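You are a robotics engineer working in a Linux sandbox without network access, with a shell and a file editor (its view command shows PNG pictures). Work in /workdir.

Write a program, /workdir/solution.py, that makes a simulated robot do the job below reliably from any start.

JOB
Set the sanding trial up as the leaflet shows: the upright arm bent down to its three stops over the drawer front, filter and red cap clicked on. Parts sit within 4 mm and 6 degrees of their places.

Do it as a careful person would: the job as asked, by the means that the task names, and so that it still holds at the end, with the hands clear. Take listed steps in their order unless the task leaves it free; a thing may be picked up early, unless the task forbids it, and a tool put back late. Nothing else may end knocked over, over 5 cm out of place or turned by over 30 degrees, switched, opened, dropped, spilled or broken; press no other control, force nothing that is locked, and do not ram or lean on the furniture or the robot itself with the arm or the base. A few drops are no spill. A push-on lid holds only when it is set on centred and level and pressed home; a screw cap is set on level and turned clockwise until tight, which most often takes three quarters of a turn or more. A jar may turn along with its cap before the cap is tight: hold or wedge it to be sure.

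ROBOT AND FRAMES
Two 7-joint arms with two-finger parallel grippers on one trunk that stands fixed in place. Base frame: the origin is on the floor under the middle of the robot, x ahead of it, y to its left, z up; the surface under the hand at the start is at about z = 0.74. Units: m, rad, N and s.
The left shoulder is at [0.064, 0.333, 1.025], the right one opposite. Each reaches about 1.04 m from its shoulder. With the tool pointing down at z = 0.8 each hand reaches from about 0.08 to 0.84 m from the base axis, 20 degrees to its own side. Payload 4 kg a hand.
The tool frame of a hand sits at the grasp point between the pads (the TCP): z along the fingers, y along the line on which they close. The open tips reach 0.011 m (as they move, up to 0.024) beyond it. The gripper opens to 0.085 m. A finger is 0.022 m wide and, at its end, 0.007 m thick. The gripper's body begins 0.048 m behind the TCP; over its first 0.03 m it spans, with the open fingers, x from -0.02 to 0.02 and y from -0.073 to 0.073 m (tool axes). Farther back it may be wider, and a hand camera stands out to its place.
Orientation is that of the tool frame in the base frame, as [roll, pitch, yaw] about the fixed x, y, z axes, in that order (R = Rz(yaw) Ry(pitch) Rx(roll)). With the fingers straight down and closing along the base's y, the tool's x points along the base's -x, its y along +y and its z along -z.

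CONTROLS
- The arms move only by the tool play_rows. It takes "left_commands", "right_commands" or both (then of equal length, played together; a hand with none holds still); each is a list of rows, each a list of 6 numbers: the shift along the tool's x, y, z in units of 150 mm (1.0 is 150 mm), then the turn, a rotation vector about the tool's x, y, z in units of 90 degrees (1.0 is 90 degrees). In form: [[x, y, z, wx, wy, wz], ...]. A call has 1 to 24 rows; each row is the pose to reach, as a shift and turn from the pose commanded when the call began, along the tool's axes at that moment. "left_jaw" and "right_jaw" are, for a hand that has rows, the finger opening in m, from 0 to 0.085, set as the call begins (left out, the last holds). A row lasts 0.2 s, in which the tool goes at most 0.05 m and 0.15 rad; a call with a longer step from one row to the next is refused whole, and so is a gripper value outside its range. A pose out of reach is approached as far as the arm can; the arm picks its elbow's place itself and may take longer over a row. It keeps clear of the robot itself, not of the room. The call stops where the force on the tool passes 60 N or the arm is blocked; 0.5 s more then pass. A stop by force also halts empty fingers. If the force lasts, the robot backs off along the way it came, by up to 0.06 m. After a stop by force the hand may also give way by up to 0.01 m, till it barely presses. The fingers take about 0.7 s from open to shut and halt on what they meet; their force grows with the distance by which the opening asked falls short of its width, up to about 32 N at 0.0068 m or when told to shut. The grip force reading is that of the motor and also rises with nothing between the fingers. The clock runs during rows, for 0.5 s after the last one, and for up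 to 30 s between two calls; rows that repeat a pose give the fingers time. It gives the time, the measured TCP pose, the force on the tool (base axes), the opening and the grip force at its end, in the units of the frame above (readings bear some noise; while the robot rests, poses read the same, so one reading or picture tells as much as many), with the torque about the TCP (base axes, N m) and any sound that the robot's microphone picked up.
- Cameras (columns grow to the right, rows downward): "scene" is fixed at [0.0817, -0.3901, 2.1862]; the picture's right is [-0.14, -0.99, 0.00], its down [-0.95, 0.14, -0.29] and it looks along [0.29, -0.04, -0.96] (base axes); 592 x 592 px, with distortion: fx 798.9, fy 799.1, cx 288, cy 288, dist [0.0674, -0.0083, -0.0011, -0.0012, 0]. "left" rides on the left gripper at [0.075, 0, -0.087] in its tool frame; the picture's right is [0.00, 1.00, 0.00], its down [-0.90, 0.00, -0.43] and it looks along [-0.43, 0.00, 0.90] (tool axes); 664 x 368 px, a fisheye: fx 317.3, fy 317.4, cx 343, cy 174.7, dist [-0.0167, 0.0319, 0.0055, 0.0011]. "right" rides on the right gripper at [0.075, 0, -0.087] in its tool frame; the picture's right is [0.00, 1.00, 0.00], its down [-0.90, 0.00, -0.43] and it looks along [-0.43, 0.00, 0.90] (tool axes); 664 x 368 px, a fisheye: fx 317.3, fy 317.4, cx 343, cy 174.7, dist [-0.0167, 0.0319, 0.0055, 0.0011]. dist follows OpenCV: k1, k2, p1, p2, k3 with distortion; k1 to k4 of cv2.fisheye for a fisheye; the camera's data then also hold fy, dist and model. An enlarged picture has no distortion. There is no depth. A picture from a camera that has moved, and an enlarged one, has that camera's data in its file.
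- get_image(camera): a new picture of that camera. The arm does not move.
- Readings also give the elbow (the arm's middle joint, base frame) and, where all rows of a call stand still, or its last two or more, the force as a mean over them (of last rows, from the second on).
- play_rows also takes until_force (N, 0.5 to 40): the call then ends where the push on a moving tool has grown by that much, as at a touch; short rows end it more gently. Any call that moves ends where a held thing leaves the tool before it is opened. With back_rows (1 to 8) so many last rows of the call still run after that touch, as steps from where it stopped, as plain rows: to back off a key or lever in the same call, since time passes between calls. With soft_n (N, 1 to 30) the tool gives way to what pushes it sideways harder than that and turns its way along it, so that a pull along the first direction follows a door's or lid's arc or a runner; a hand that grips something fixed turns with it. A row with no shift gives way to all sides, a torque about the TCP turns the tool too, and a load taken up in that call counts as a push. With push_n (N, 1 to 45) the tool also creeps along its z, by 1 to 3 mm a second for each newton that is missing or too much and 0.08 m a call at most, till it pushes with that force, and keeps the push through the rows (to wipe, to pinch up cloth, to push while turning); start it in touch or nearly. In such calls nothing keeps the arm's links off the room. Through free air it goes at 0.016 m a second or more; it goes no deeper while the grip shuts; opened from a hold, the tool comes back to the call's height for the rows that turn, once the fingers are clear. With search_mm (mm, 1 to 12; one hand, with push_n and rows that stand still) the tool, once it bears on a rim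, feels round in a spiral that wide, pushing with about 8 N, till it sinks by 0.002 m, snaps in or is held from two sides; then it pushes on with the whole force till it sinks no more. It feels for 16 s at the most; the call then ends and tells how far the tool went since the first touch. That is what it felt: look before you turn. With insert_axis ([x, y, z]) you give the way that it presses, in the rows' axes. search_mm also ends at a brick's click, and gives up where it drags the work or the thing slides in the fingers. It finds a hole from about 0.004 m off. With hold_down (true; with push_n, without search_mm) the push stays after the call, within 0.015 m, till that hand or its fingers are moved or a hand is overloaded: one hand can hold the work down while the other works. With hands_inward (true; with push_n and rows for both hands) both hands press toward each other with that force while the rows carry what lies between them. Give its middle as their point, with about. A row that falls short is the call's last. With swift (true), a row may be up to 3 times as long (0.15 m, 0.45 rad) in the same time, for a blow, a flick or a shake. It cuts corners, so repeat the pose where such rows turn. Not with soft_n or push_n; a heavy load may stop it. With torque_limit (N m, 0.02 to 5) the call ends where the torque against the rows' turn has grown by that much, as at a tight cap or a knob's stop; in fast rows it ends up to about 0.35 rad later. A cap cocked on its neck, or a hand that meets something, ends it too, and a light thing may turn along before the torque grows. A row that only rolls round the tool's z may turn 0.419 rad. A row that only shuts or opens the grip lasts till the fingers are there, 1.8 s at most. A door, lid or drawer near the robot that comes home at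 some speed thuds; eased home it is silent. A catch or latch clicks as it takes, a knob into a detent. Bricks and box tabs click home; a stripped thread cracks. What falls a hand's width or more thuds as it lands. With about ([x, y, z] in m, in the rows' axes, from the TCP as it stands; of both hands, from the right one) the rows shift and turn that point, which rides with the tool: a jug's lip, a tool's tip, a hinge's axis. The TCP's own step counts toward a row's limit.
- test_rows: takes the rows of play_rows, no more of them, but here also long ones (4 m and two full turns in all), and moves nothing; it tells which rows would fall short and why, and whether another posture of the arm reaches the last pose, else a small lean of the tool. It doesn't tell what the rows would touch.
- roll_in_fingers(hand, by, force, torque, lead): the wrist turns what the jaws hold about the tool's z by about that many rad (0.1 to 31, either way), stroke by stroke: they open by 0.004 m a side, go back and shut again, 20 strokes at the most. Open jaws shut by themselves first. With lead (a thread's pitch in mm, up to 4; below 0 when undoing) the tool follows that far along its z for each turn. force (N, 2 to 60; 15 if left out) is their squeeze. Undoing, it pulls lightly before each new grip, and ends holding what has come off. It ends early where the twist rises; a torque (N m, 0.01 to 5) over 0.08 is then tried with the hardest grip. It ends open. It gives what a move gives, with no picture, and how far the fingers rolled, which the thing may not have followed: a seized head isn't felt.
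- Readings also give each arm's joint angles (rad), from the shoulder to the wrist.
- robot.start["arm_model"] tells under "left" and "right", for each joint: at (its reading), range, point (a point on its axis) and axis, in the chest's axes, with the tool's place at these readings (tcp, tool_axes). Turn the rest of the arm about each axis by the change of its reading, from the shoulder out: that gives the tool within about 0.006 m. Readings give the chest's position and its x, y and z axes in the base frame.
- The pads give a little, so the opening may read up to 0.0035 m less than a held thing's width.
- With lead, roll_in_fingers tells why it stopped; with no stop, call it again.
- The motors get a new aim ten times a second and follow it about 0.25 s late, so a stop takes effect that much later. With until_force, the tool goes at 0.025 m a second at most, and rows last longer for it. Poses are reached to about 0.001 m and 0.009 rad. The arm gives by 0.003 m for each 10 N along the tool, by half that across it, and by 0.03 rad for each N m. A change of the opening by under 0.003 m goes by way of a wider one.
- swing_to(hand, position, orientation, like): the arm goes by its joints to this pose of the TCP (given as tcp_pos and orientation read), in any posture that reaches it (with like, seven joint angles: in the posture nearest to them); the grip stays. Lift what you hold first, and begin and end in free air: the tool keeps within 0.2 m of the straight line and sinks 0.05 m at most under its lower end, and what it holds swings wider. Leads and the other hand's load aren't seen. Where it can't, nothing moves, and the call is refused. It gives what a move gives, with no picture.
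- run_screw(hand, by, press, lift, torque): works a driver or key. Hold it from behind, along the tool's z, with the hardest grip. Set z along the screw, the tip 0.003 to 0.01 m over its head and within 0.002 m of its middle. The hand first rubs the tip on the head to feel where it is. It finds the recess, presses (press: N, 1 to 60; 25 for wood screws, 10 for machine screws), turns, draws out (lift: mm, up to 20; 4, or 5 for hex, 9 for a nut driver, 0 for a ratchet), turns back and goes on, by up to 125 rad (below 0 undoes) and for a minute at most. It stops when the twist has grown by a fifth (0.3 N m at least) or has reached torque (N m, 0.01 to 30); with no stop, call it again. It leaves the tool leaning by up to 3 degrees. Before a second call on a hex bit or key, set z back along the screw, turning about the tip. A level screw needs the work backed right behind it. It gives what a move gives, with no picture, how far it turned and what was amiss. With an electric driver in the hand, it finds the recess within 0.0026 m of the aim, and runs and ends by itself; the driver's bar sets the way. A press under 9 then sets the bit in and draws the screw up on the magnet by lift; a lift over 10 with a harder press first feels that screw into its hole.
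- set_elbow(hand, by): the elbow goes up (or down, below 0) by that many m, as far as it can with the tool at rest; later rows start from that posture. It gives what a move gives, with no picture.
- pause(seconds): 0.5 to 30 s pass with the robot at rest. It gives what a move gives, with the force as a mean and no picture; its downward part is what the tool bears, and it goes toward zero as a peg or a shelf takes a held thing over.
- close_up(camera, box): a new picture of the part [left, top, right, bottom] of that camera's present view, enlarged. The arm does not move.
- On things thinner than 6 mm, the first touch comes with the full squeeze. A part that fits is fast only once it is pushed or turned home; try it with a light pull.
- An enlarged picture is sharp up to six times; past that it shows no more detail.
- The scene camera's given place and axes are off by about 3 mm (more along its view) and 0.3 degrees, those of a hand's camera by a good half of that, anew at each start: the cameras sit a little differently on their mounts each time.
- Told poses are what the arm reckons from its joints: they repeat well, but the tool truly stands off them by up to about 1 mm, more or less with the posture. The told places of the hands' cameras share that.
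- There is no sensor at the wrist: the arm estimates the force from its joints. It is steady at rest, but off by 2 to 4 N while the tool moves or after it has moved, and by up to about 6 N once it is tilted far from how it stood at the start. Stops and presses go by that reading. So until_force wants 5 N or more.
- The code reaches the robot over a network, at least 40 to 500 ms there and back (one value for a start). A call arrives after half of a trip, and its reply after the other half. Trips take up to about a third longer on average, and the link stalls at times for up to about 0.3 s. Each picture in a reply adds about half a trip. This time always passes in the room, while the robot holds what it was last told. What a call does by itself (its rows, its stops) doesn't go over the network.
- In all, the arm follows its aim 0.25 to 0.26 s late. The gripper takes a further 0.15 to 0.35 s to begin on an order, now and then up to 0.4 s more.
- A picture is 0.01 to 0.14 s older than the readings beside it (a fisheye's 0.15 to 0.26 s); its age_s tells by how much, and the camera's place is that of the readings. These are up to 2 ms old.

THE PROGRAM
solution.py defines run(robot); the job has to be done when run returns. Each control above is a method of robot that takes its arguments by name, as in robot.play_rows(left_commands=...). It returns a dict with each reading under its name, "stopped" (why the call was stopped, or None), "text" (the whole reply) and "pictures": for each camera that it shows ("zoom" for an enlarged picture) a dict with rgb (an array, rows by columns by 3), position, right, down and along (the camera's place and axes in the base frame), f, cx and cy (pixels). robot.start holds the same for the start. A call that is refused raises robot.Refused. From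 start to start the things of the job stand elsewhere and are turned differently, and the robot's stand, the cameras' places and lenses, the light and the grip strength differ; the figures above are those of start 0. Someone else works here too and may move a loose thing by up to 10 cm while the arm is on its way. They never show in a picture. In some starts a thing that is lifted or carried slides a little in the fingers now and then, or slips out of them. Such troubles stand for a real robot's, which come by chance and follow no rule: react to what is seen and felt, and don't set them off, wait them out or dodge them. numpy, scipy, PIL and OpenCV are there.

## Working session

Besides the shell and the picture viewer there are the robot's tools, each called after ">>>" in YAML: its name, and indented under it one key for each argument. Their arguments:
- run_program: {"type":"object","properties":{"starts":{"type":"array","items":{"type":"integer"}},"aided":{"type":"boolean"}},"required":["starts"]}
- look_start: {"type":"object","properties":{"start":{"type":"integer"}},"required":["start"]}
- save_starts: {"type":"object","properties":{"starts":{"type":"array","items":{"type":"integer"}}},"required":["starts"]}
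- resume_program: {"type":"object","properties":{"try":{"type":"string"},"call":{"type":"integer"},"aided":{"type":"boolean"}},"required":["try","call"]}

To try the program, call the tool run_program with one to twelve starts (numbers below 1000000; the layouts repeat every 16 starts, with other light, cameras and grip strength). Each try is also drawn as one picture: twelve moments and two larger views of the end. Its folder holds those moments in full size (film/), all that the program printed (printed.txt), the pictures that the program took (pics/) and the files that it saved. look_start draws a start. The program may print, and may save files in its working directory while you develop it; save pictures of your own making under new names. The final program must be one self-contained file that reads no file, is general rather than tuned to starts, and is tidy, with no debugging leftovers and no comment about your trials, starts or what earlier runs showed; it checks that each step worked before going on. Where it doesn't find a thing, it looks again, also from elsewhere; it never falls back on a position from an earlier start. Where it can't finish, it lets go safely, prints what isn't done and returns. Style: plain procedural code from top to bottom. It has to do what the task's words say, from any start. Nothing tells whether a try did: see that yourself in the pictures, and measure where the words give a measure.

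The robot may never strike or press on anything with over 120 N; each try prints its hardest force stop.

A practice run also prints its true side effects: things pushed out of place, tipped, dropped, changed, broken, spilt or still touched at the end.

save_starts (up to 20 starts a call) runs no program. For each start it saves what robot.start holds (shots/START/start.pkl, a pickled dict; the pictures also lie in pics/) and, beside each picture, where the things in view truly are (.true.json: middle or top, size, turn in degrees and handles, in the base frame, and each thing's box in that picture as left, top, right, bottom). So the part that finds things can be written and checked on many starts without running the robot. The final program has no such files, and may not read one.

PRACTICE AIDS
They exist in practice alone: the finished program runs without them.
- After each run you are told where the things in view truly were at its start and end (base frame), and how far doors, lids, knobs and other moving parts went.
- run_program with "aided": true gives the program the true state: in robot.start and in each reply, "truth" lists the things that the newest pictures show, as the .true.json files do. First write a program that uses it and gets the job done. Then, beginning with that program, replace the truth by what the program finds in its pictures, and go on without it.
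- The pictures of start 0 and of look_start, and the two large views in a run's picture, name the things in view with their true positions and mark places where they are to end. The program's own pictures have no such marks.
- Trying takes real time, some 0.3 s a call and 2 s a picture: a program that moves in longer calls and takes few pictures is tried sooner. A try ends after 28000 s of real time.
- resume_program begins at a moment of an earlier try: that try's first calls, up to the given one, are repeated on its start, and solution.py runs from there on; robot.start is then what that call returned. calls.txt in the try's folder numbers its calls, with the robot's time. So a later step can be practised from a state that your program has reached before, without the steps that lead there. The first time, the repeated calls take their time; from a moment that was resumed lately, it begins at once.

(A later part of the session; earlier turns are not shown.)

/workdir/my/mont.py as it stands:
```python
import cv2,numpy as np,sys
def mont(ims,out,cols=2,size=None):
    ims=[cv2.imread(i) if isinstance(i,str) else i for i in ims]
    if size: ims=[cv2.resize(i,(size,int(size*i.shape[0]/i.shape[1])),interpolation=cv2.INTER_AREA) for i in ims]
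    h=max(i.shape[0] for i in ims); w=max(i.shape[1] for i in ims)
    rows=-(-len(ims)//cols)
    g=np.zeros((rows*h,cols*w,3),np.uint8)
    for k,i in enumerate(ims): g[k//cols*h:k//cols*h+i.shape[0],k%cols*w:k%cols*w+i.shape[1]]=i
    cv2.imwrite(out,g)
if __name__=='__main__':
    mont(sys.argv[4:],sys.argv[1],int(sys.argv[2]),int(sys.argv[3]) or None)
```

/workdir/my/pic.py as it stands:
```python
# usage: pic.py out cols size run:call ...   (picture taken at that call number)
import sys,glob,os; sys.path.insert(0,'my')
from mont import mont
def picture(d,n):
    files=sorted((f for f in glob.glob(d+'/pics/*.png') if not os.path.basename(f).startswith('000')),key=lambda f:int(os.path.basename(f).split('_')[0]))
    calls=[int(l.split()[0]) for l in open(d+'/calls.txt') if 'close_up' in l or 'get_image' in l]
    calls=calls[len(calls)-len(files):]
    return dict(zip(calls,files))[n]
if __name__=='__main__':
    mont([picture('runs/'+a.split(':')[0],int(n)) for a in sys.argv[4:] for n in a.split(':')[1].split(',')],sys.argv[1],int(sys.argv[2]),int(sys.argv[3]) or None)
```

>>> run_program:
  starts: [16,17,18,19,20,21,22,23,24,25,26,27]
  aided: true

```text
start 16: the program ran to its end; ended at 1128 s after 463 calls; force stops 0; side effects: none; picture: runs/015_start16/film.png
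truly, at the start (base frame, m): bench dog middle [0.32, -0.552, 0.754], turned -19.0 degrees; bench dog middle [0.524, -0.841, 0.754], turned -71.0 degrees; bench dog middle [0.384, -0.542, 0.766], turned 161.0 degrees; bench dog middle [0.394, -0.781, 0.754], turned 58.0 degrees; back fence middle [0.833, -0.282, 0.754], turned 112.0 degrees; primed drawer front middle [0.718, -0.386, 0.761], turned -45.0 degrees; ring weight middle [0.268, -0.706, 0.746], turned -179.0 degrees; ring weight middle [0.435, -0.478, 0.756], turned 45.0 degrees; keeper cap middle [0.439, -0.821, 0.749], turned 43.0 degrees; dust filter middle [0.503, -0.739, 0.777], turned -135.0 degrees; sander head middle [0.457, -0.605, 1.117], turned to -0.0 degrees (shut 0.0, open 70.0); forearm link middle [0.521, -0.665, 1.015], turned to -0.0 degrees (shut 0.0, open 90.0); upper arm link middle [0.494, -0.639, 0.874], turned to -0.0 degrees (shut 0.0, open 20.0); trial bed middle [0.566, -0.538, 0.788], turned -135.0 degrees; trial arm kit board middle [0.583, -0.52, 0.753], turned -135.0 degrees
truly, at the end (base frame, m): bench dog middle [0.636, -0.425, 0.77], turned 11.0 degrees; bench dog middle [0.572, -0.734, 0.748], turned 156.0 degrees; bench dog middle [0.514, -0.493, 0.77], turned 173.0 degrees; bench dog middle [0.585, -0.422, 0.77], turned 107.0 degrees; back fence middle [0.603, -0.511, 0.77], turned 45.0 degrees; primed drawer front middle [0.718, -0.386, 0.761], turned -45.0 degrees; ring weight middle [0.268, -0.706, 0.746], turned -179.0 degrees; ring weight middle [0.435, -0.478, 0.756], turned 45.0 degrees; keeper cap middle [0.439, -0.821, 0.749], turned 43.0 degrees; dust filter middle [0.503, -0.739, 0.777], turned -135.0 degrees; sander head middle [0.457, -0.605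, 1.117], turned to -0.0 degrees (shut 0.0, open 70.0); forearm link middle [0.521, -0.665, 1.015], turned to -0.0 degrees (shut 0.0, open 90.0)
truly, parts that move: sander head turns from 0 (shut) to 70 (open) degrees: -0 at the start, -0 to -0 on the way, -0 at the end; forearm link turns from 0 (shut) to 90 (open) degrees: -0 at the start, -0 to -0 on the way, -0 at the end; upper arm link turns from 0 (shut) to 20 (open) degrees: -0 at the start, -0 to -0 on the way, -0 at the end

start 17: the program ran to its end; ended at 1562 s after 656 calls; force stops 0; side effects: none; picture: runs/015_start17/film.png
truly, at the start (base frame, m): bench dog middle [0.413, -0.234, 0.754], turned 21.0 degrees; bench dog middle [0.628, -0.309, 0.754], turned 172.0 degrees; bench dog middle [0.577, -0.256, 0.754], turned -163.0 degrees; bench dog middle [0.728, -0.075, 0.748], turned -74.0 degrees; back fence middle [0.619, 0.409, 0.748], turned 7.0 degrees; primed drawer front middle [0.562, 0.252, 0.761], turned 177.0 degrees; ring weight middle [0.566, -0.205, 0.758], turned 79.0 degrees; ring weight middle [0.471, -0.341, 0.746], turned 157.0 degrees; keeper cap middle [0.688, -0.217, 0.761], turned -90.0 degrees; dust filter middle [0.678, -0.167, 0.777], turned -90.0 degrees; sander head middle [0.551, -0.104, 1.117], turned to -0.0 degrees (shut 0.0, open 70.0); forearm link middle [0.639, -0.102, 1.015], turned to -0.0 degrees (shut 0.0, open 90.0); upper arm link middle [0.601, -0.102, 0.874], turned to -0.0 degrees (shut 0.0, open 20.0); trial bed middle [0.58, 0.02, 0.788], turned -90.0 degrees; door rail middle [0.765, -0.302, 0.749], turned 0.0 degrees; trial arm kit board middle [0.58, 0.045, 0.753], turned -90.0 degrees
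truly, at the end (base frame, m): bench dog middle [0.55, 0.149, 0.77], turned 58.0 degrees; bench dog middle [0.512, 0.115, 0.77], turned -146.0 degrees; bench dog middle [0.55, -0.018, 0.77], turned -166.0 degrees; bench dog middle [0.512, 0.016, 0.77], turned -56.0 degrees; back fence middle [0.587, 0.065, 0.77], turned -90.0 degrees; primed drawer front middle [0.55, 0.066, 0.779], turned 90.0 degrees; ring weight middle [0.55, 0.065, 0.925], turned 109.0 degrees; ring weight middle [0.55, 0.065, 0.937], turned -150.0 degrees; keeper cap middle [0.55, 0.065, 0.953], turned -60.0 degrees; dust filter middle [0.55, 0.119, 0.861], turned -62.0 degrees
truly, parts that move: sander head turns from 0 (shut) to 70 (open) degrees: -0 at the start, -0 to 70 on the way, 70 at the end; forearm link turns from 0 (shut) to 90 (open) degrees: -0 at the start, -0 to 90 on the way, 90 at the end; upper arm link turns from 0 (shut) to 20 (open) degrees: -0 at the start, -0 to 20 on the way, 20 at the end

start 18: the program ran to its end; ended at 509 s after 173 calls; force stops 0; side effects: trial fence on the floor; picture: runs/015_start18/film.png
truly, at the start (base frame, m): bench dog middle [0.469, -0.266, 0.754], turned 136.0 degrees; bench dog middle [0.586, -0.296, 0.754], turned -30.0 degrees; bench dog middle [0.453, 0.041, 0.766], turned 172.0 degrees; bench dog middle [0.651, -0.238, 0.766], turned -4.0 degrees; back fence middle [0.445, 0.397, 0.748], turned 52.0 degrees; primed drawer front middle [0.58, 0.235, 0.761], turned 0.0 degrees; ring weight middle [0.435, -0.03, 0.752], turned -119.0 degrees; ring weight middle [0.433, -0.164, 0.752], turned 24.0 degrees; keeper cap middle [0.68, -0.269, 0.749], turned -106.0 degrees; dust filter middle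 [0.678, -0.167, 0.777], turned -90.0 degrees; sander head middle [0.551, -0.105, 1.117], turned to -0.0 degrees (shut 0.0, open 70.0); forearm link middle [0.639, -0.102, 1.015], turned to -0.0 degrees (shut 0.0, open 90.0); upper arm link middle [0.601, -0.102, 0.874], turned to -0.0 degrees (shut 0.0, open 20.0); trial bed middle [0.58, 0.02, 0.788], turned -90.0 degrees; trial arm kit board middle [0.58, 0.045, 0.753], turned -90.0 degrees; door rail middle [0.765, -0.302, 0.749], turned 0.0 degrees
truly, at the end (base frame, m): bench dog middle [0.469, -0.266, 0.754], turned 136.0 degrees; bench dog middle [0.586, -0.296, 0.754], turned -30.0 degrees; bench dog middle [0.453, 0.041, 0.766], turned 172.0 degrees; bench dog middle [0.651, -0.238, 0.766], turned -4.0 degrees; back fence middle [0.749, 0.476, 0.014], turned -67.0 degrees; primed drawer front middle [0.58, 0.235, 0.761], turned 0.0 degrees; ring weight middle [0.435, -0.03, 0.752], turned -119.0 degrees; ring weight middle [0.433, -0.164, 0.752], turned 24.0 degrees; keeper cap middle [0.68, -0.269, 0.749], turned -106.0 degrees; dust filter middle [0.678, -0.167, 0.777], turned -90.0 degrees
truly, parts that move: sander head turns from 0 (shut) to 70 (open) degrees: -0 at the start, -0 to -0 on the way, -0 at the end; forearm link turns from 0 (shut) to 90 (open) degrees: -0 at the start, -0 to -0 on the way, -0 at the end; upper arm link turns from 0 (shut) to 20 (open) degrees: -0 at the start, -0 to -0 on the way, -0 at the end

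start 19: the program ran to its end; ended at 832 s after 410 calls; force stops 0; side effects: none; picture: runs/015_start19/film.png
truly, at the start (base frame, m): bench dog middle [0.633, -0.098, 0.754], turned 109.0 degrees; bench dog middle [0.338, 0.067, 0.754], turned 100.0 degrees; bench dog middle [0.344, 0.033, 0.754], turned -15.0 degrees; bench dog middle [0.632, -0.049, 0.754], turned 72.0 degrees; back fence middle [0.543, 0.42, 0.767], turned -28.0 degrees; primed drawer front middle [0.48, 0.335, 0.761], turned 0.0 degrees; ring weight middle [0.39, -0.217, 0.746], turned -29.0 degrees; ring weight middle [0.483, -0.204, 0.746], turned -137.0 degrees; keeper cap middle [0.588, -0.117, 0.761], turned -90.0 degrees; dust filter middle [0.578, -0.067, 0.777], turned -90.0 degrees; sander head middle [0.451, -0.004, 1.117], turned to -0.0 degrees (shut 0.0, open 70.0); forearm link middle [0.539, -0.002, 1.015], turned to -0.0 degrees (shut 0.0, open 90.0); upper arm link middle [0.501, -0.002, 0.874], turned to -0.0 degrees (shut 0.0, open 20.0); trial bed middle [0.48, 0.12, 0.788], turned -90.0 degrees; trial arm kit board middle [0.48, 0.145, 0.753], turned -90.0 degrees; leaflet middle [0.744, 0.22, 0.873], turned -85.0 degrees
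truly, at the end (base frame, m): bench dog middle [0.413, 0.216, 0.77], turned 140.0 degrees; bench dog middle [0.45, 0.082, 0.77], turned 70.0 degrees; bench dog middle [0.45, 0.249, 0.77], turned -15.0 degrees; bench dog middle [0.412, 0.115, 0.77], turned -138.0 degrees; back fence middle [0.488, 0.165, 0.77], turned -90.0 degrees; primed drawer front middle [0.451, 0.166, 0.779], turned -90.0 degrees; ring weight middle [0.45, 0.165, 0.925], turned 18.0 degrees; ring weight middle [0.451, 0.166, 0.937], turned -91.0 degrees; keeper cap middle [0.45, 0.166, 0.953], turned -45.0 degrees; dust filter middle [0.45, 0.22, 0.861], turned -120.0 degrees
truly, parts that move: sander head turns from 0 (shut) to 70 (open) degrees: -0 at the start, -0 to 70 on the way, 70 at the end; forearm link turns from 0 (shut) to 90 (open) degrees: -0 at the start, -0 to 90 on the way, 90 at the end; upper arm link turns from 0 (shut) to 20 (open) degrees: -0 at the start, -0 to 20 on the way, 20 at the end

start 20: the program ran to its end; ended at 643 s after 254 calls; force stops 0; side effects: trial dog1 on the floor; picture: runs/015_start20/film.png
truly, at the start (base frame, m): bench dog middle [0.377, -0.009, 0.754], turned -33.0 degrees; bench dog middle [0.463, -0.204, 0.754], turned 165.0 degrees; bench dog middle [0.506, -0.222, 0.754], turned 39.0 degrees; bench dog middle [0.569, -0.186, 0.766], turned 28.0 degrees; back fence middle [0.469, 0.434, 0.754], turned -17.0 degrees; primed drawer front middle [0.559, 0.295, 0.761], turned -4.0 degrees; ring weight middle [0.378, -0.238, 0.746], turned 167.0 degrees; ring weight middle [0.744, -0.116, 0.746], turned -154.0 degrees; keeper cap middle [0.651, -0.178, 0.761], turned 25.0 degrees; dust filter middle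 [0.628, -0.117, 0.777], turned -90.0 degrees; sander head middle [0.501, -0.054, 1.117], turned to -0.0 degrees (shut 0.0, open 70.0); forearm link middle [0.589, -0.052, 1.015], turned to -0.0 degrees (shut 0.0, open 90.0); upper arm link middle [0.551, -0.052, 0.874], turned to -0.0 degrees (shut 0.0, open 20.0); trial bed middle [0.53, 0.07, 0.788], turned -90.0 degrees; trial arm kit board middle [0.53, 0.095, 0.753], turned -90.0 degrees; leaflet middle [0.782, 0.141, 0.873], turned -90.0 degrees
truly, at the end (base frame, m): bench dog middle [0.377, -0.009, 0.754], turned -33.0 degrees; bench dog middle [0.5, 0.199, 0.77], turned 109.0 degrees; bench dog middle [0.569, -0.186, 0.766], turned 28.0 degrees; back fence middle [0.538, 0.115, 0.77], turned -90.0 degrees; primed drawer front middle [0.559, 0.295, 0.761], turned -4.0 degrees; ring weight middle [0.378, -0.238, 0.746], turned 167.0 degrees; ring weight middle [0.744, -0.116, 0.746], turned -154.0 degrees; keeper cap middle [0.651, -0.178, 0.761], turned 25.0 degrees; dust filter middle [0.628, -0.117, 0.777], turned -90.0 degrees
truly, parts that move: sander head turns from 0 (shut) to 70 (open) degrees: -0 at the start, -0 to -0 on the way, -0 at the end; forearm link turns from 0 (shut) to 90 (open) degrees: -0 at the start, -0 to -0 on the way, -0 at the end; upper arm link turns from 0 (shut) to 20 (open) degrees: -0 at the start, -0 to -0 on the way, -0 at the end

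start 21: the program ran to its end; ended at 969 s after 415 calls; force stops 0; side effects: none; picture: runs/015_start21/film.png
truly, at the start (base frame, m): bench dog middle [0.342, -0.284, 0.754], turned 167.0 degrees; bench dog middle [0.404, -0.198, 0.766], turned 45.0 degrees; bench dog middle [0.586, -0.214, 0.754], turned 105.0 degrees; bench dog middle [0.254, -0.257, 0.754], turned -78.0 degrees; back fence middle [0.418, 0.415, 0.748], turned 178.0 degrees; primed drawer front middle [0.38, 0.235, 0.761], turned 0.0 degrees; ring weight middle [0.582, -0.143, 0.746], turned 33.0 degrees; ring weight middle [0.418, -0.322, 0.746], turned 147.0 degrees; keeper cap middle [0.49, -0.235, 0.761], turned 56.0 degrees; dust filter middle [0.478, -0.167, 0.777], turned -90.0 degrees; forearm link middle [0.439, -0.102, 1.015], turned to -0.0 degrees (shut 0.0, open 90.0); sander head middle [0.351, -0.104, 1.117], turned to -0.0 degrees (shut 0.0, open 70.0); upper arm link middle [0.401, -0.102, 0.874], turned to -0.0 degrees (shut 0.0, open 20.0); leaflet middle [0.648, 0.138, 0.873], turned -83.0 degrees; trial bed middle [0.38, 0.02, 0.788], turned -90.0 degrees; trial arm kit board middle [0.38, 0.045, 0.753], turned -90.0 degrees
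truly, at the end (base frame, m): bench dog middle [0.35, 0.149, 0.77], turned -101.0 degrees; bench dog middle [0.313, 0.015, 0.77], turned 58.0 degrees; bench dog middle [0.35, -0.018, 0.77], turned 86.0 degrees; bench dog middle [0.312, 0.115, 0.77], turned -64.0 degrees; back fence middle [0.388, 0.065, 0.77], turned -90.0 degrees; primed drawer front middle [0.351, 0.065, 0.779], turned -90.0 degrees; ring weight middle [0.582, -0.143, 0.746], turned 33.0 degrees; ring weight middle [0.418, -0.322, 0.746], turned 147.0 degrees; keeper cap middle [0.49, -0.235, 0.761], turned 56.0 degrees; dust filter middle [0.542, -0.238, 0.755], turned -171.0 degrees
truly, parts that move: forearm link turns from 0 (shut) to 90 (open) degrees: -0 at the start, -0 to 90 on the way, 90 at the end; sander head turns from 0 (shut) to 70 (open) degrees: -0 at the start, -0 to 70 on the way, 70 at the end; upper arm link turns from 0 (shut) to 20 (open) degrees: -0 at the start, -0 to 20 on the way, 20 at the end

start 22: the program ran to its end; ended at 827 s after 349 calls; force stops 0; side effects: trial dog0 on the floor; picture: runs/015_start22/film.png
truly, at the start (base frame, m): bench dog middle [0.366, -0.555, 0.766], turned -63.0 degrees; bench dog middle [0.475, -0.413, 0.754], turned -132.0 degrees; bench dog middle [0.336, -0.728, 0.754], turned 14.0 degrees; bench dog middle [0.373, -0.807, 0.754], turned -155.0 degrees; back fence middle [0.826, -0.3, 0.754], turned -18.0 degrees; primed drawer front middle [0.763, -0.405, 0.761], turned -40.0 degrees; ring weight middle [0.296, -0.563, 0.746], turned -157.0 degrees; ring weight middle [0.297, -0.786, 0.746], turned 33.0 degrees; keeper cap middle [0.474, -0.781, 0.761], turned -135.0 degrees; dust filter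 middle [0.503, -0.739, 0.777], turned -135.0 degrees; sander head middle [0.457, -0.605, 1.117], turned to -0.0 degrees (shut 0.0, open 70.0); forearm link middle [0.521, -0.665, 1.015], turned to -0.0 degrees (shut 0.0, open 90.0); upper arm link middle [0.494, -0.639, 0.874], turned to -0.0 degrees (shut 0.0, open 20.0); trial bed middle [0.566, -0.537, 0.788], turned -135.0 degrees; trial arm kit board middle [0.583, -0.52, 0.753], turned -135.0 degrees
truly, at the end (base frame, m): bench dog middle [0.294, -0.392, 0.008], turned -84.0 degrees; bench dog middle [0.475, -0.413, 0.754], turned -132.0 degrees; bench dog middle [0.585, -0.423, 0.77], turned 61.0 degrees; bench dog middle [0.635, -0.425, 0.77], turned -107.0 degrees; back fence middle [0.603, -0.511, 0.77], turned 45.0 degrees; primed drawer front middle [0.763, -0.405, 0.761], turned -40.0 degrees; ring weight middle [0.296, -0.563, 0.746], turned -157.0 degrees; ring weight middle [0.297, -0.786, 0.746], turned 33.0 degrees; keeper cap middle [0.474, -0.781, 0.761], turned -135.0 degrees; dust filter middle [0.503, -0.739, 0.777], turned -135.0 degrees; sander head middle [0.457, -0.605, 1.117], turned to -0.0 degrees (shut 0.0, open 70.0); forearm link middle [0.521, -0.665, 1.015], turned to -0.0 degrees (shut 0.0, open 90.0)
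truly, parts that move: sander head turns from 0 (shut) to 70 (open) degrees: -0 at the start, -0 to -0 on the way, -0 at the end; forearm link turns from 0 (shut) to 90 (open) degrees: -0 at the start, -0 to -0 on the way, -0 at the end; upper arm link turns from 0 (shut) to 20 (open) degrees: -0 at the start, -0 to -0 on the way, -0 at the end

start 23: the program ran to its end; ended at 1014 s after 504 calls; force stops 0; side effects: none; picture: runs/015_start23/film.png
truly, at the start (base frame, m): bench dog middle [0.478, -0.683, 0.754], turned -33.0 degrees; bench dog middle [0.35, -0.402, 0.754], turned -96.0 degrees; bench dog middle [0.221, -0.664, 0.754], turned 57.0 degrees; bench dog middle [0.489, -0.76, 0.754], turned 161.0 degrees; back fence middle [0.776, -0.231, 0.754], turned -25.0 degrees; primed drawer front middle [0.647, -0.315, 0.761], turned -45.0 degrees; ring weight middle [0.235, -0.516, 0.746], turned 69.0 degrees; ring weight middle [0.297, -0.429, 0.746], turned 21.0 degrees; keeper cap middle [0.404, -0.711, 0.761], turned -135.0 degrees; dust filter middle [0.432, -0.668, 0.777], turned -135.0 degrees; forearm link middle [0.45, -0.594, 1.015], turned to -0.0 degrees (shut 0.0, open 90.0); sander head middle [0.386, -0.534, 1.117], turned to -0.0 degrees (shut 0.0, open 70.0); door rail middle [0.344, -0.879, 0.749], turned -45.0 degrees; upper arm link middle [0.423, -0.568, 0.874], turned to -0.0 degrees (shut 0.0, open 20.0); door rail middle [0.398, -0.825, 0.749], turned -45.0 degrees; plain stile middle [0.319, -0.961, 0.749], turned -45.0 degrees
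truly, at the end (base frame, m): bench dog middle [0.565, -0.354, 0.77], turned 31.0 degrees; bench dog middle [0.447, -0.472, 0.77], turned -110.0 degrees; bench dog middle [0.515, -0.351, 0.77], turned 177.0 degrees; bench dog middle [0.444, -0.422, 0.77], turned 12.0 degrees; back fence middle [0.532, -0.44, 0.77], turned -135.0 degrees; primed drawer front middle [0.505, -0.413, 0.779], turned -135.0 degrees; ring weight middle [0.506, -0.413, 0.925], turned 48.0 degrees; ring weight middle [0.506, -0.413, 0.937], turned -63.0 degrees; keeper cap middle [0.506, -0.414, 0.952], turned -65.0 degrees; dust filter middle [0.544, -0.375, 0.861], turned 6.0 degrees; upper arm link middle [0.441, -0.55, 0.87], turned to 20.0 degrees (shut 0.0, open 20.0)
truly, parts that move: forearm link turns from 0 (shut) to 90 (open) degrees: -0 at the start, -0 to 90 on the way, 90 at the end; sander head turns from 0 (shut) to 70 (open) degrees: -0 at the start, -0 to 70 on the way, 70 at the end; upper arm link turns from 0 (shut) to 20 (open) degrees: -0 at the start, -0 to 20 on the way, 20 at the end

start 24: the program ran to its end; ended at 1112 s after 499 calls; force stops 0; side effects: none; picture: runs/015_start24/film.png
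truly, at the start (base frame, m): bench dog middle [0.315, -0.122, 0.754], turned 46.0 degrees; bench dog middle [0.34, -0.297, 0.754], turned 87.0 degrees; bench dog middle [0.615, 0.079, 0.754], turned -164.0 degrees; bench dog middle [0.461, -0.296, 0.754], turned 74.0 degrees; back fence middle [0.545, 0.384, 0.754], turned 13.0 degrees; primed drawer front middle [0.48, 0.235, 0.761], turned 0.0 degrees; ring weight middle [0.513, -0.306, 0.746], turned -93.0 degrees; ring weight middle [0.329, -0.25, 0.746], turned 26.0 degrees; keeper cap middle [0.58, -0.229, 0.761], turned -64.0 degrees; dust filter middle [0.578, -0.167, 0.777], turned -90.0 degrees; forearm link middle [0.539, -0.102, 1.015], turned to -0.0 degrees (shut 0.0, open 90.0); sander head middle [0.451, -0.105, 1.117], turned to -0.0 degrees (shut 0.0, open 70.0); upper arm link middle [0.501, -0.102, 0.874], turned to -0.0 degrees (shut 0.0, open 20.0); door rail middle [0.665, -0.302, 0.749], turned 0.0 degrees; trial bed middle [0.48, 0.02, 0.788], turned -90.0 degrees; door rail middle [0.665, -0.378, 0.749], turned 0.0 degrees
truly, at the end (base frame, m): bench dog middle [0.413, 0.115, 0.77], turned 78.0 degrees; bench dog middle [0.45, 0.149, 0.77], turned 124.0 degrees; bench dog middle [0.45, -0.018, 0.77], turned -104.0 degrees; bench dog middle [0.413, 0.015, 0.77], turned 89.0 degrees; back fence middle [0.488, 0.065, 0.77], turned 90.0 degrees; primed drawer front middle [0.451, 0.066, 0.779], turned 90.0 degrees; ring weight middle [0.513, -0.306, 0.746], turned -93.0 degrees; ring weight middle [0.329, -0.25, 0.746], turned 26.0 degrees; keeper cap middle [0.58, -0.229, 0.761], turned -64.0 degrees; dust filter middle [0.525, -0.272, 0.755], turned 85.0 degrees
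truly, parts that move: forearm link turns from 0 (shut) to 90 (open) degrees: -0 at the start, -0 to 90 on the way, 90 at the end; sander head turns from 0 (shut) to 70 (open) degrees: -0 at the start, -0 to 70 on the way, 70 at the end; upper arm link turns from 0 (shut) to 20 (open) degrees: -0 at the start, -0 to 20 on the way, 20 at the end

start 25: the program ran to its end; ended at 915 s after 423 calls; force stops 0; side effects: none; picture: runs/015_start25/film.png
truly, at the start (base frame, m): bench dog middle [0.645, 0.476, 0.748], turned -89.0 degrees; bench dog middle [0.624, 0.335, 0.754], turned -32.0 degrees; bench dog middle [0.269, 0.264, 0.754], turned -48.0 degrees; bench dog middle [0.481, 0.351, 0.766], turned -108.0 degrees; back fence middle [0.328, 0.861, 0.763], turned 21.0 degrees; primed drawer front middle [0.43, 0.785, 0.761], turned 0.0 degrees; ring weight middle [0.428, 0.205, 0.746], turned -44.0 degrees; ring weight middle [0.455, 0.286, 0.746], turned 166.0 degrees; keeper cap middle [0.526, 0.326, 0.761], turned 126.0 degrees; dust filter middle [0.528, 0.383, 0.777], turned -90.0 degrees; sander head middle [0.401, 0.446, 1.117], turned to -0.0 degrees (shut 0.0, open 70.0); forearm link middle [0.488, 0.448, 1.015], turned to -0.0 degrees (shut 0.0, open 90.0); upper arm link middle [0.451, 0.448, 0.874], turned to -0.0 degrees (shut 0.0, open 20.0); trial bed middle [0.43, 0.57, 0.788], turned -90.0 degrees; trial arm kit board middle [0.43, 0.595, 0.753], turned -90.0 degrees; door rail middle [0.615, 0.172, 0.749], turned 0.0 degrees
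truly, at the end (base frame, m): bench dog middle [0.362, 0.666, 0.77], turned 56.0 degrees; bench dog middle [0.4, 0.699, 0.77], turned 13.0 degrees; bench dog middle [0.362, 0.565, 0.77], turned 57.0 degrees; bench dog middle [0.4, 0.532, 0.77], turned 61.0 degrees; back fence middle [0.438, 0.615, 0.77], turned -90.0 degrees; primed drawer front middle [0.401, 0.616, 0.779], turned -90.0 degrees; ring weight middle [0.428, 0.205, 0.746], turned -44.0 degrees; ring weight middle [0.455, 0.286, 0.746], turned 166.0 degrees; keeper cap middle [0.526, 0.326, 0.761], turned 126.0 degrees; dust filter middle [0.629, 0.339, 0.756], turned -144.0 degrees; forearm link middle [0.488, 0.562, 0.915], turned to 90.0 degrees (shut 0.0, open 90.0); sander head middle [0.401, 0.618, 0.85], turned to 70.0 degrees (shut 0.0, open 70.0); upper arm link middle [0.451, 0.473, 0.87], turned to 20.0 degrees (shut 0.0, open 20.0)
truly, parts that move: sander head turns from 0 (shut) to 70 (open) degrees: -0 at the start, -0 to 70 on the way, 70 at the end; forearm link turns from 0 (shut) to 90 (open) degrees: -0 at the start, -0 to 90 on the way, 90 at the end; upper arm link turns from 0 (shut) to 20 (open) degrees: -0 at the start, -0 to 20 on the way, 20 at the end

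start 26: the program ran to its end; ended at 1215 s after 556 calls; force stops 0; side effects: none; picture: runs/015_start26/film.png
truly, at the start (base frame, m): bench dog middle [0.272, -0.327, 0.754], turned 68.0 degrees; bench dog middle [0.589, -0.214, 0.754], turned 56.0 degrees; bench dog middle [0.568, -0.165, 0.754], turned 175.0 degrees; bench dog middle [0.287, -0.137, 0.754], turned -41.0 degrees; back fence middle [0.332, 0.346, 0.748], turned 16.0 degrees; primed drawer front middle [0.43, 0.185, 0.761], turned 0.0 degrees; ring weight middle [0.269, -0.203, 0.746], turned -121.0 degrees; ring weight middle [0.453, -0.399, 0.746], turned 156.0 degrees; keeper cap middle [0.531, -0.31, 0.749], turned 12.0 degrees; dust filter middle [0.528, -0.217, 0.777], turned -90.0 degrees; sander head middle [0.401, -0.154, 1.117], turned to -0.0 degrees (shut 0.0, open 70.0); forearm link middle [0.489, -0.152, 1.015], turned to -0.0 degrees (shut 0.0, open 90.0); upper arm link middle [0.451, -0.152, 0.874], turned to -0.0 degrees (shut 0.0, open 20.0); trial bed middle [0.43, -0.03, 0.788], turned -90.0 degrees; trial arm kit board middle [0.43, -0.005, 0.753], turned -90.0 degrees; door rail middle [0.615, -0.428, 0.749], turned 0.0 degrees
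truly, at the end (base frame, m): bench dog middle [0.4, 0.099, 0.77], turned 101.0 degrees; bench dog middle [0.362, 0.065, 0.77], turned 117.0 degrees; bench dog middle [0.4, -0.068, 0.77], turned 152.0 degrees; bench dog middle [0.362, -0.035, 0.77], turned -10.0 degrees; back fence middle [0.438, 0.015, 0.77], turned 90.0 degrees; primed drawer front middle [0.399, 0.015, 0.779], turned -90.0 degrees; ring weight middle [0.269, -0.203, 0.746], turned -121.0 degrees; ring weight middle [0.453, -0.399, 0.746], turned 156.0 degrees; keeper cap middle [0.531, -0.31, 0.749], turned 12.0 degrees; dust filter middle [0.572, -0.177, 0.763], turned -107.0 degrees
truly, parts that move: sander head turns from 0 (shut) to 70 (open) degrees: -0 at the start, -0 to 70 on the way, 70 at the end; forearm link turns from 0 (shut) to 90 (open) degrees: -0 at the start, -0 to 90 on the way, 90 at the end; upper arm link turns from 0 (shut) to 20 (open) degrees: -0 at the start, -0 to 20 on the way, 20 at the end

start 27: the program ran to its end; ended at 1010 s after 504 calls; force stops 0; side effects: none; picture: runs/015_start27/film.png
truly, at the start (base frame, m): bench dog middle [0.592, -0.261, 0.754], turned -168.0 degrees; bench dog middle [0.453, -0.362, 0.754], turned 133.0 degrees; bench dog middle [0.425, -0.327, 0.754], turned -24.0 degrees; bench dog middle [0.296, 0.027, 0.754], turned 167.0 degrees; back fence middle [0.425, 0.311, 0.754], turned 156.0 degrees; primed drawer front middle [0.43, 0.185, 0.761], turned 0.0 degrees; ring weight middle [0.462, -0.274, 0.758], turned 104.0 degrees; ring weight middle [0.267, -0.186, 0.746], turned -164.0 degrees; keeper cap middle [0.538, -0.267, 0.761], turned -90.0 degrees; dust filter middle [0.542,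 -0.216, 0.777], turned -3.0 degrees; forearm link middle [0.489, -0.152, 1.015], turned to -0.0 degrees (shut 0.0, open 90.0); sander head middle [0.401, -0.154, 1.117], turned to -0.0 degrees (shut 0.0, open 70.0); upper arm link middle [0.451, -0.152, 0.874], turned to -0.0 degrees (shut 0.0, open 20.0); leaflet middle [0.681, 0.106, 0.873], turned -88.0 degrees; trial bed middle [0.43, -0.03, 0.788], turned -90.0 degrees; trial arm kit board middle [0.43, -0.005, 0.753], turned -90.0 degrees
truly, at the end (base frame, m): bench dog middle [0.362, -0.035, 0.77], turned 131.0 degrees; bench dog middle [0.362, 0.066, 0.77], turned 168.0 degrees; bench dog middle [0.4, 0.099, 0.77], turned 34.0 degrees; bench dog middle [0.4, -0.068, 0.77], turned 64.0 degrees; back fence middle [0.438, 0.016, 0.77], turned 90.0 degrees; primed drawer front middle [0.4, 0.015, 0.779], turned -90.0 degrees; ring weight middle [0.4, 0.016, 0.925], turned -129.0 degrees; ring weight middle [0.4, 0.015, 0.937], turned 121.0 degrees; keeper cap middle [0.4, 0.015, 0.953], turned -30.0 degrees; dust filter middle [0.4, 0.069, 0.861], turned -48.0 degrees
truly, parts that move: forearm link turns from 0 (shut) to 90 (open) degrees: -0 at the start, -0 to 90 on the way, 90 at the end; sander head turns from 0 (shut) to 70 (open) degrees: -0 at the start, -0 to 70 on the way, 70 at the end; upper arm link turns from 0 (shut) to 20 (open) degrees: -0 at the start, -0 to 20 on the way, 20 at the end
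```

```bash
cd /workdir; for d in runs/015_*; do echo "== $(basename $d)"; grep "DROP\|PRINT\|Error\|READY" $d/log.txt | grep -v "test drop\|slipped out\|READY.*{}" | sed -E 's/^\[ *[0-9]+\| *([0-9]+)\] +/\1 /' | cut -c1-110; done
```

```text
== 015_start16
327 DROP dog [0.2688 0.1652 0.8942]
395 PRINT Setback: the dog is not between the fingers
469 PRINT Setback: the dog is not between the fingers
619 PRINT Setback: the dog cannot be gripped where it lies
708 PRINT Setback: the dog is not between the fingers
784 PRINT Setback: the dog cannot be gripped where it lies
820 PRINT Setback: the dog cannot be gripped where it lies
882 PRINT Setback: the dog is not between the fingers
909 PRINT Setback: the dog cannot be gripped where it lies
973 PRINT Setback: the dog cannot be gripped where it lies
1012 PRINT Setback: the dog cannot be gripped where it lies
1071 PRINT Setback: the dog cannot be gripped where it lies
1111 PRINT Setback: the dog cannot be gripped where it lies
1128 PRINT Not done: dog, drawer front, bending the arm, filter, ring, cap
== 015_start17
343 DROP fence [-0.3708 -0.0471  0.8922]
635 DROP dog [-0.0743  0.11    1.0747]
775 PRINT Setback: the dog is not between the fingers
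961 DROP drawer front [-0.1991 -0.0142  0.8662]
1112 DROP filter [0.1551 0.0683 0.9667]
1315 DROP ring [ 0.078  -0.0797  0.999 ]
1562 PRINT The sanding trial is set up.
== 015_start18
353 DROP fence [-0.3803 -0.0208  1.084 ]
504 PRINT Setback: a fence is nowhere to be seen
508 PRINT Not done: fence, dog, drawer front, bending the arm, filter, ring, cap
== 015_start19
274 DROP fence [-0.2564  0.0609  0.8755]
691 DROP ring [ 0.1706 -0.0551  0.9396]
832 PRINT The sanding trial is set up.
== 015_start20
330 DROP fence [-0.2504 -0.0093  0.8749]
468 DROP dog [ 0.276  -0.2071  0.9439]
636 PRINT Setback: a dog is nowhere to be seen
643 PRINT Not done: dog, drawer front, bending the arm, filter, ring, cap
== 015_start21
575 DROP drawer front [-0.1929  0.0012  0.8682]
745 DROP filter [0.2756 0.1587 0.9547]
962 PRINT Setback: a filter is nowhere to be seen
969 PRINT Not done: filter, ring, cap
== 015_start22
224 DROP fence [-0.3216 -0.0227  0.8966]
380 PRINT Setback: a swing fell short (stopped (right hand): the held thing left the tool; the commanded pose 
670 DROP dog [ 0.1798 -0.1494  0.9216]
816 PRINT Setback: a dog is nowhere to be seen
827 PRINT Not done: dog, drawer front, bending the arm, filter, ring, cap
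== 015_start23
313 DROP dog [0.1452 0.2007 0.8987]
637 DROP filter [0.2598 0.2386 0.9334]
770 DROP ring [ 0.1081 -0.1475  0.8728]
854 DROP cap [0.1613 0.0717 0.961 ]
1014 PRINT The sanding trial is set up.
== 015_start24
310 PRINT Setback: the fence is no longer where it was
359 DROP fence [-0.2177 -0.0703  0.9381]
624 DROP drawer front [-0.1831  0.0028  0.8643]
773 DROP filter [0.1707 0.0711 0.9289]
846 PRINT Setback: the filter is not between the fingers
1102 PRINT Setback: a filter is nowhere to be seen
1112 PRINT Not done: filter, ring, cap
== 015_start25
209 DROP fence [-0.2278 -0.0574  0.8965]
706 DROP filter [0.19   0.1332 0.8988]
905 PRINT Setback: a filter is nowhere to be seen
915 PRINT Not done: filter, ring, cap
== 015_start26
299 DROP fence [-0.3643 -0.0894  0.872 ]
519 PRINT Setback: a swing fell short (stopped (right hand): the held thing left the tool; the commanded pose 
727 DROP filter [0.166  0.1567 0.9313]
944 PRINT Setback: the filter is no longer where it was
1206 PRINT Setback: a filter is nowhere to be seen
1215 PRINT Not done: filter, ring, cap
== 015_start27
251 DROP fence [-0.2359 -0.0338  0.8932]
339 DROP dog [0.3314 0.0257 0.876 ]
380 PRINT Setback: the dog is not between the fingers
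675 DROP drawer front [-0.1008 -0.0185  0.8652]
861 DROP ring [0.1773 0.0211 0.9664]
1010 PRINT The sanding trial is set up.
```

```bash
cd /workdir && for r in 21 24 25 26; do echo "== $r"; awk '/DROP filter/{p=1} p' runs/015_start$r/log.txt | grep "close_up\|FIT\|PRINT\|PICK\|GLANCE\|get_image" | sed -E 's/^\[ *[0-9]+\| *([0-9]+)\] +//; s/ +[0-9.]+s$//; s/close_up (.)[a-z]*/c\1/; s/get_image (.)[a-z]*/G\1/' | cut -c1-130 | awk '/^#/{printf "%s ",$0; next}{print}' | head -14; echo; done
```

```text
== 21
PRINT Setback: test drop
PRINT Setback: the filter slipped out of the fingers
#339 Gr #341 Gr #343 cr #345 cr FIT filter 2 [0.2808 0.1577 0.7952] -> [0.2687 0.168  0.7673] [-0.99 -0.13 -0.06] score 0.26 lead 0.03
#347 Gr #349 Gr #351 Gr #353 Gr #355 Gr #359 Gl #361 cl #363 cl FIT filter 2 [-0.1375  0.0063  0.7952] -> [-0.1442 -0.0084  0.7698] [ 0.8 -0.   0.6] score 0.24 lead 0.00
#366 cl #368 cl FIT filter 2 [ 0.1662 -0.0466  0.7952] -> [ 0.1293 -0.0787  0.7713] [ 0.88 -0.03 -0.48] score 0.43 lead 0.24
#370 cl FIT filter 3 [ 0.1662 -0.0466  0.7952] -> [ 0.1289 -0.0766  0.7708] [ 0.88 -0.03 -0.48] score 0.27 lead 0.13
#373 Gl #375 Gl #378 Gl #380 Gl #382 Gl #384 Gl #387 Gl #389 Gl #391 Gl #393 cl #395 cl FIT filter 2 [-0.4344  0.1659  0.7952] -> [-0.4146  0.1745  0.7266] [ 0.98 -0.04  0.21] score 0.20 lead 0.07
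#397 cl #399 cl FIT filter 2 [-0.1255 -0.0091  0.7799] -> [-0.1424 -0.0113  0.7749] [ 0.93 -0.    0.36] score 0.46 lead 0.08
#402 cl FIT filter 3 [-0.1255 -0.0091  0.7799] -> [-0.1419 -0.0108  0.7738] [ 0.94 -0.    0.35] score 0.32 lead 0.09
#405 cl #407 cl FIT filter 2 [0.2162 0.1525 0.7952] -> [0.2158 0.1499 0.7715] [-0.4   0.2   0.89] score 0.14 lead 0.01
#410 cl #413 cl FIT filter 2 [-0.1804 -0.0799  0.7952] -> [-0.1626 -0.0851  0.766 ] [-0.99  0.05  0.16] score 0.18 lead 0.00
PRINT Setback: a filter is nowhere to be seen
PRINT Not done: filter, ring, cap

== 24
PRINT Setback: test drop
PRINT Setback: the filter slipped out of the fingers
#381 Gr #383 Gr #385 cr #387 cr FIT filter 2 [0.2742 0.0817 0.7953] -> [0.2658 0.1036 0.7545] [-0.98 -0.06 -0.2 ] score 0.23 lead 0.07
#389 cr #391 cr FIT filter 2 [0.3059 0.0772 0.7953] -> [0.3026 0.0856 0.7659] [-0.26 -0.9  -0.35] score 0.35 lead 0.07
#393 cr FIT filter 3 [0.3059 0.0772 0.7953] -> [0.2969 0.0833 0.7553] [0.1  1.   0.01] score 0.50 lead 0.24
PICK filter [0.2969 0.0833 0.7553] right stage 15>15 tip [ 2.4 -5.7 30.5] w 56.9
#397 cr GLANCE filter  tool [-0.2  0.7  0.1] rot [ 0.  0. -0.] sup far 0.48 near 0.48 err [-26.7  27.7   7.2] tilt -0
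PRINT Setback: the filter is not between the fingers
#413 Gr #415 Gr #417 cr #420 cr FIT filter 2 [ 0.1776 -0.0444  0.7953] -> [ 0.135  -0.0634  0.7792] [ 0.9   0.03 -0.44] score 0.25 lead 0.08
#423 cr #425 cr FIT filter 2 [0.2863 0.0803 0.7953] -> [0.27   0.1028 0.7535] [-0.89 -0.33  0.3 ] score 0.20 lead 0.01
#427 Gr #429 Gr #431 Gr #433 Gr #437 Gl #439 Gl #441 cl #443 cl FIT filter 2 [-0.1327  0.0018  0.7953] -> [-0.1091  0.0111  0.8063] [-0.78 -0.01 -0.63] score 0.26 lead 0.06
#446 cl #449 cl FIT filter 2 [-0.0318  0.0245  0.7952] -> [-0.023   0.0494  0.7894] [ 0.04 -0.97  0.24] score 0.22 lead 0.01
#452 Gl #455 Gl #457 Gl #459 Gl #462 Gl #464 Gl #467 Gl #470 Gl #472 Gl #474 cl #476 cl FIT filter 2 [-0.4695 -0.0287  0.7953] -> [-0.4289 -0.0664  0.7262] [-0.52 -0.84  0.16] score 0.16 lead 0.01
#480 cl #482 cl FIT filter 2 [0.2877 0.0024 0.7882] -> [0.2908 0.0446 0.7588] [ 0.   -0.99 -0.12] score 0.42 lead 0.03

== 25
PRINT Setback: test drop
PRINT Setback: the filter slipped out of the fingers
#344 Gl #346 Gl #348 cl #350 cl FIT filter 2 [0.2053 0.2016 0.7953] -> [0.237  0.2217 0.7695] [-0.32  0.09 -0.94] score 0.14 lead 0.12
#352 Gl #354 Gl #357 Gl #360 Gl #362 Gl #364 Gl #366 cl #368 cl FIT filter 2 [-0.1355 -0.0145  0.7953] -> [-0.1435 -0.0076  0.7741] [ 0.92 -0.01  0.4 ] score 0.30 lead 0.07
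#370 cl FIT filter 3 [-0.1355 -0.0145  0.7953] -> [-0.1432 -0.0087  0.7735] [ 0.92 -0.01  0.4 ] score 0.23 lead 0.09
#373 cl #375 cl FIT filter 2 [0.2002 0.1889 0.7952] -> [0.1973 0.1773 0.761 ] [-0.83 -0.52  0.19] score 0.24 lead 0.04
#378 cl #381 cl FIT filter 2 [-0.0566  0.0149  0.7953] -> [-0.0625  0.0047  0.8084] [ 0.04 -0.99  0.13] score 0.23 lead 0.02
#384 Gl #386 Gl #388 Gl #391 Gl #394 Gl #396 Gl #399 Gl #402 Gl #404 Gl #406 cl #408 cl FIT filter 2 [-0.1345 -0.019   0.7953] -> [-0.1411 -0.0128  0.7697] [0.94 0.   0.34] score 0.41 lead 0.01
#411 cl FIT filter 3 [-0.1345 -0.019   0.7953] -> [-0.1067 -0.0148  0.8012] [-0.92 -0.01 -0.39] score 0.28 lead 0.00
#413 cl #415 cl FIT filter 2 [-0.0371  0.0276  0.7952] -> [-0.0564  0.0114  0.7871] [ 0.01 -0.97  0.26] score 0.21 lead 0.03
#417 cl #419 cl FIT filter 2 [-0.1306  0.0039  0.7952] -> [-0.1415 -0.0109  0.771 ] [0.93 0.01 0.36] score 0.37 lead 0.13
#422 cl FIT filter 3 [-0.1306  0.0039  0.7952] -> [-0.147  -0.0029  0.7832] [ 0.9  -0.02  0.43] score 0.19 lead 0.03
PRINT Setback: a filter is nowhere to be seen
PRINT Not done: filter, ring, cap

== 26
PRINT Setback: test drop
PRINT Setback: the filter slipped out of the fingers
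#366 Gr #368 Gr #370 Gr #372 Gr #374 Gr #376 Gr #381 Gl #383 Gl #385 cl #388 cl FIT filter 2 [-0.1293 -0.0057  0.7822] -> [-0.1083 -0.0122  0.7956] [-0.96  0.11 -0.25] score 0.24 lead 0.01
#393 cr #395 cr FIT filter 2 [0.1392 0.115  0.7952] -> [0.1382 0.1004 0.7848] [ 0.32  0.88 -0.36] score 0.37 lead 0.11
#398 cr FIT filter 3 [0.1392 0.115  0.7952] -> [0.1353 0.1012 0.7822] [ 0.27  0.89 -0.36] score 0.33 lead 0.14
#400 Gr #402 Gr #404 Gr #407 Gr #410 Gr #412 Gr #415 Gr #418 Gr #420 Gr #423 cr #426 cr FIT filter 2 [ 0.1854 -0.0623  0.7952] -> [ 0.1701 -0.0636  0.7795] [ 0.99  0.09 -0.1 ] score 0.18 lead 0.01
#430 cr #432 cr FIT filter 2 [-0.1329 -0.0623  0.7953] -> [-0.1457 -0.0518  0.7737] [0.85 0.   0.53] score 0.26 lead 0.06
#434 cr FIT filter 3 [-0.1329 -0.0623  0.7953] -> [-0.0915 -0.0525  0.7903] [-0.02 -0.99 -0.16] score 0.19 lead 0.01
#436 cr #438 cr FIT filter 2 [-0.165   0.0324  0.7953] -> [-0.1352  0.0511  0.7809] [0.01 0.96 0.27] score 0.11 lead 0.01
#441 cr #443 cr FIT filter 2 [0.1688 0.1117 0.7952] -> [0.1305 0.1025 0.7872] [ 0.14  0.96 -0.24] score 0.29 lead 0.04
#445 cr FIT filter 3 [0.1688 0.1117 0.7952] -> [0.135  0.1007 0.7829] [ 0.33  0.87 -0.37] score 0.44 lead 0.18
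PICK filter [0.135  0.1007 0.7829] right final 40>75 tip [ 3.4  0.  41.2] w 31.0
#449 cr GLANCE filter NONE tool [0. 0. 0.] rot [0. 0. 0.] sup far 0.15 near 0.17 err [46.8 -3.4 -9.2] tilt -45
PRINT Setback: the filter is no longer where it was
```

```bash
cd /workdir && python3 my/pic.py my/a.png 4 380 015_start21:343,345 015_start24:389,391 015_start25:348,350 015_start26:393,395 015_start24:385,387 015_start25:373 015_start26:445
```

```text
(no output)
```

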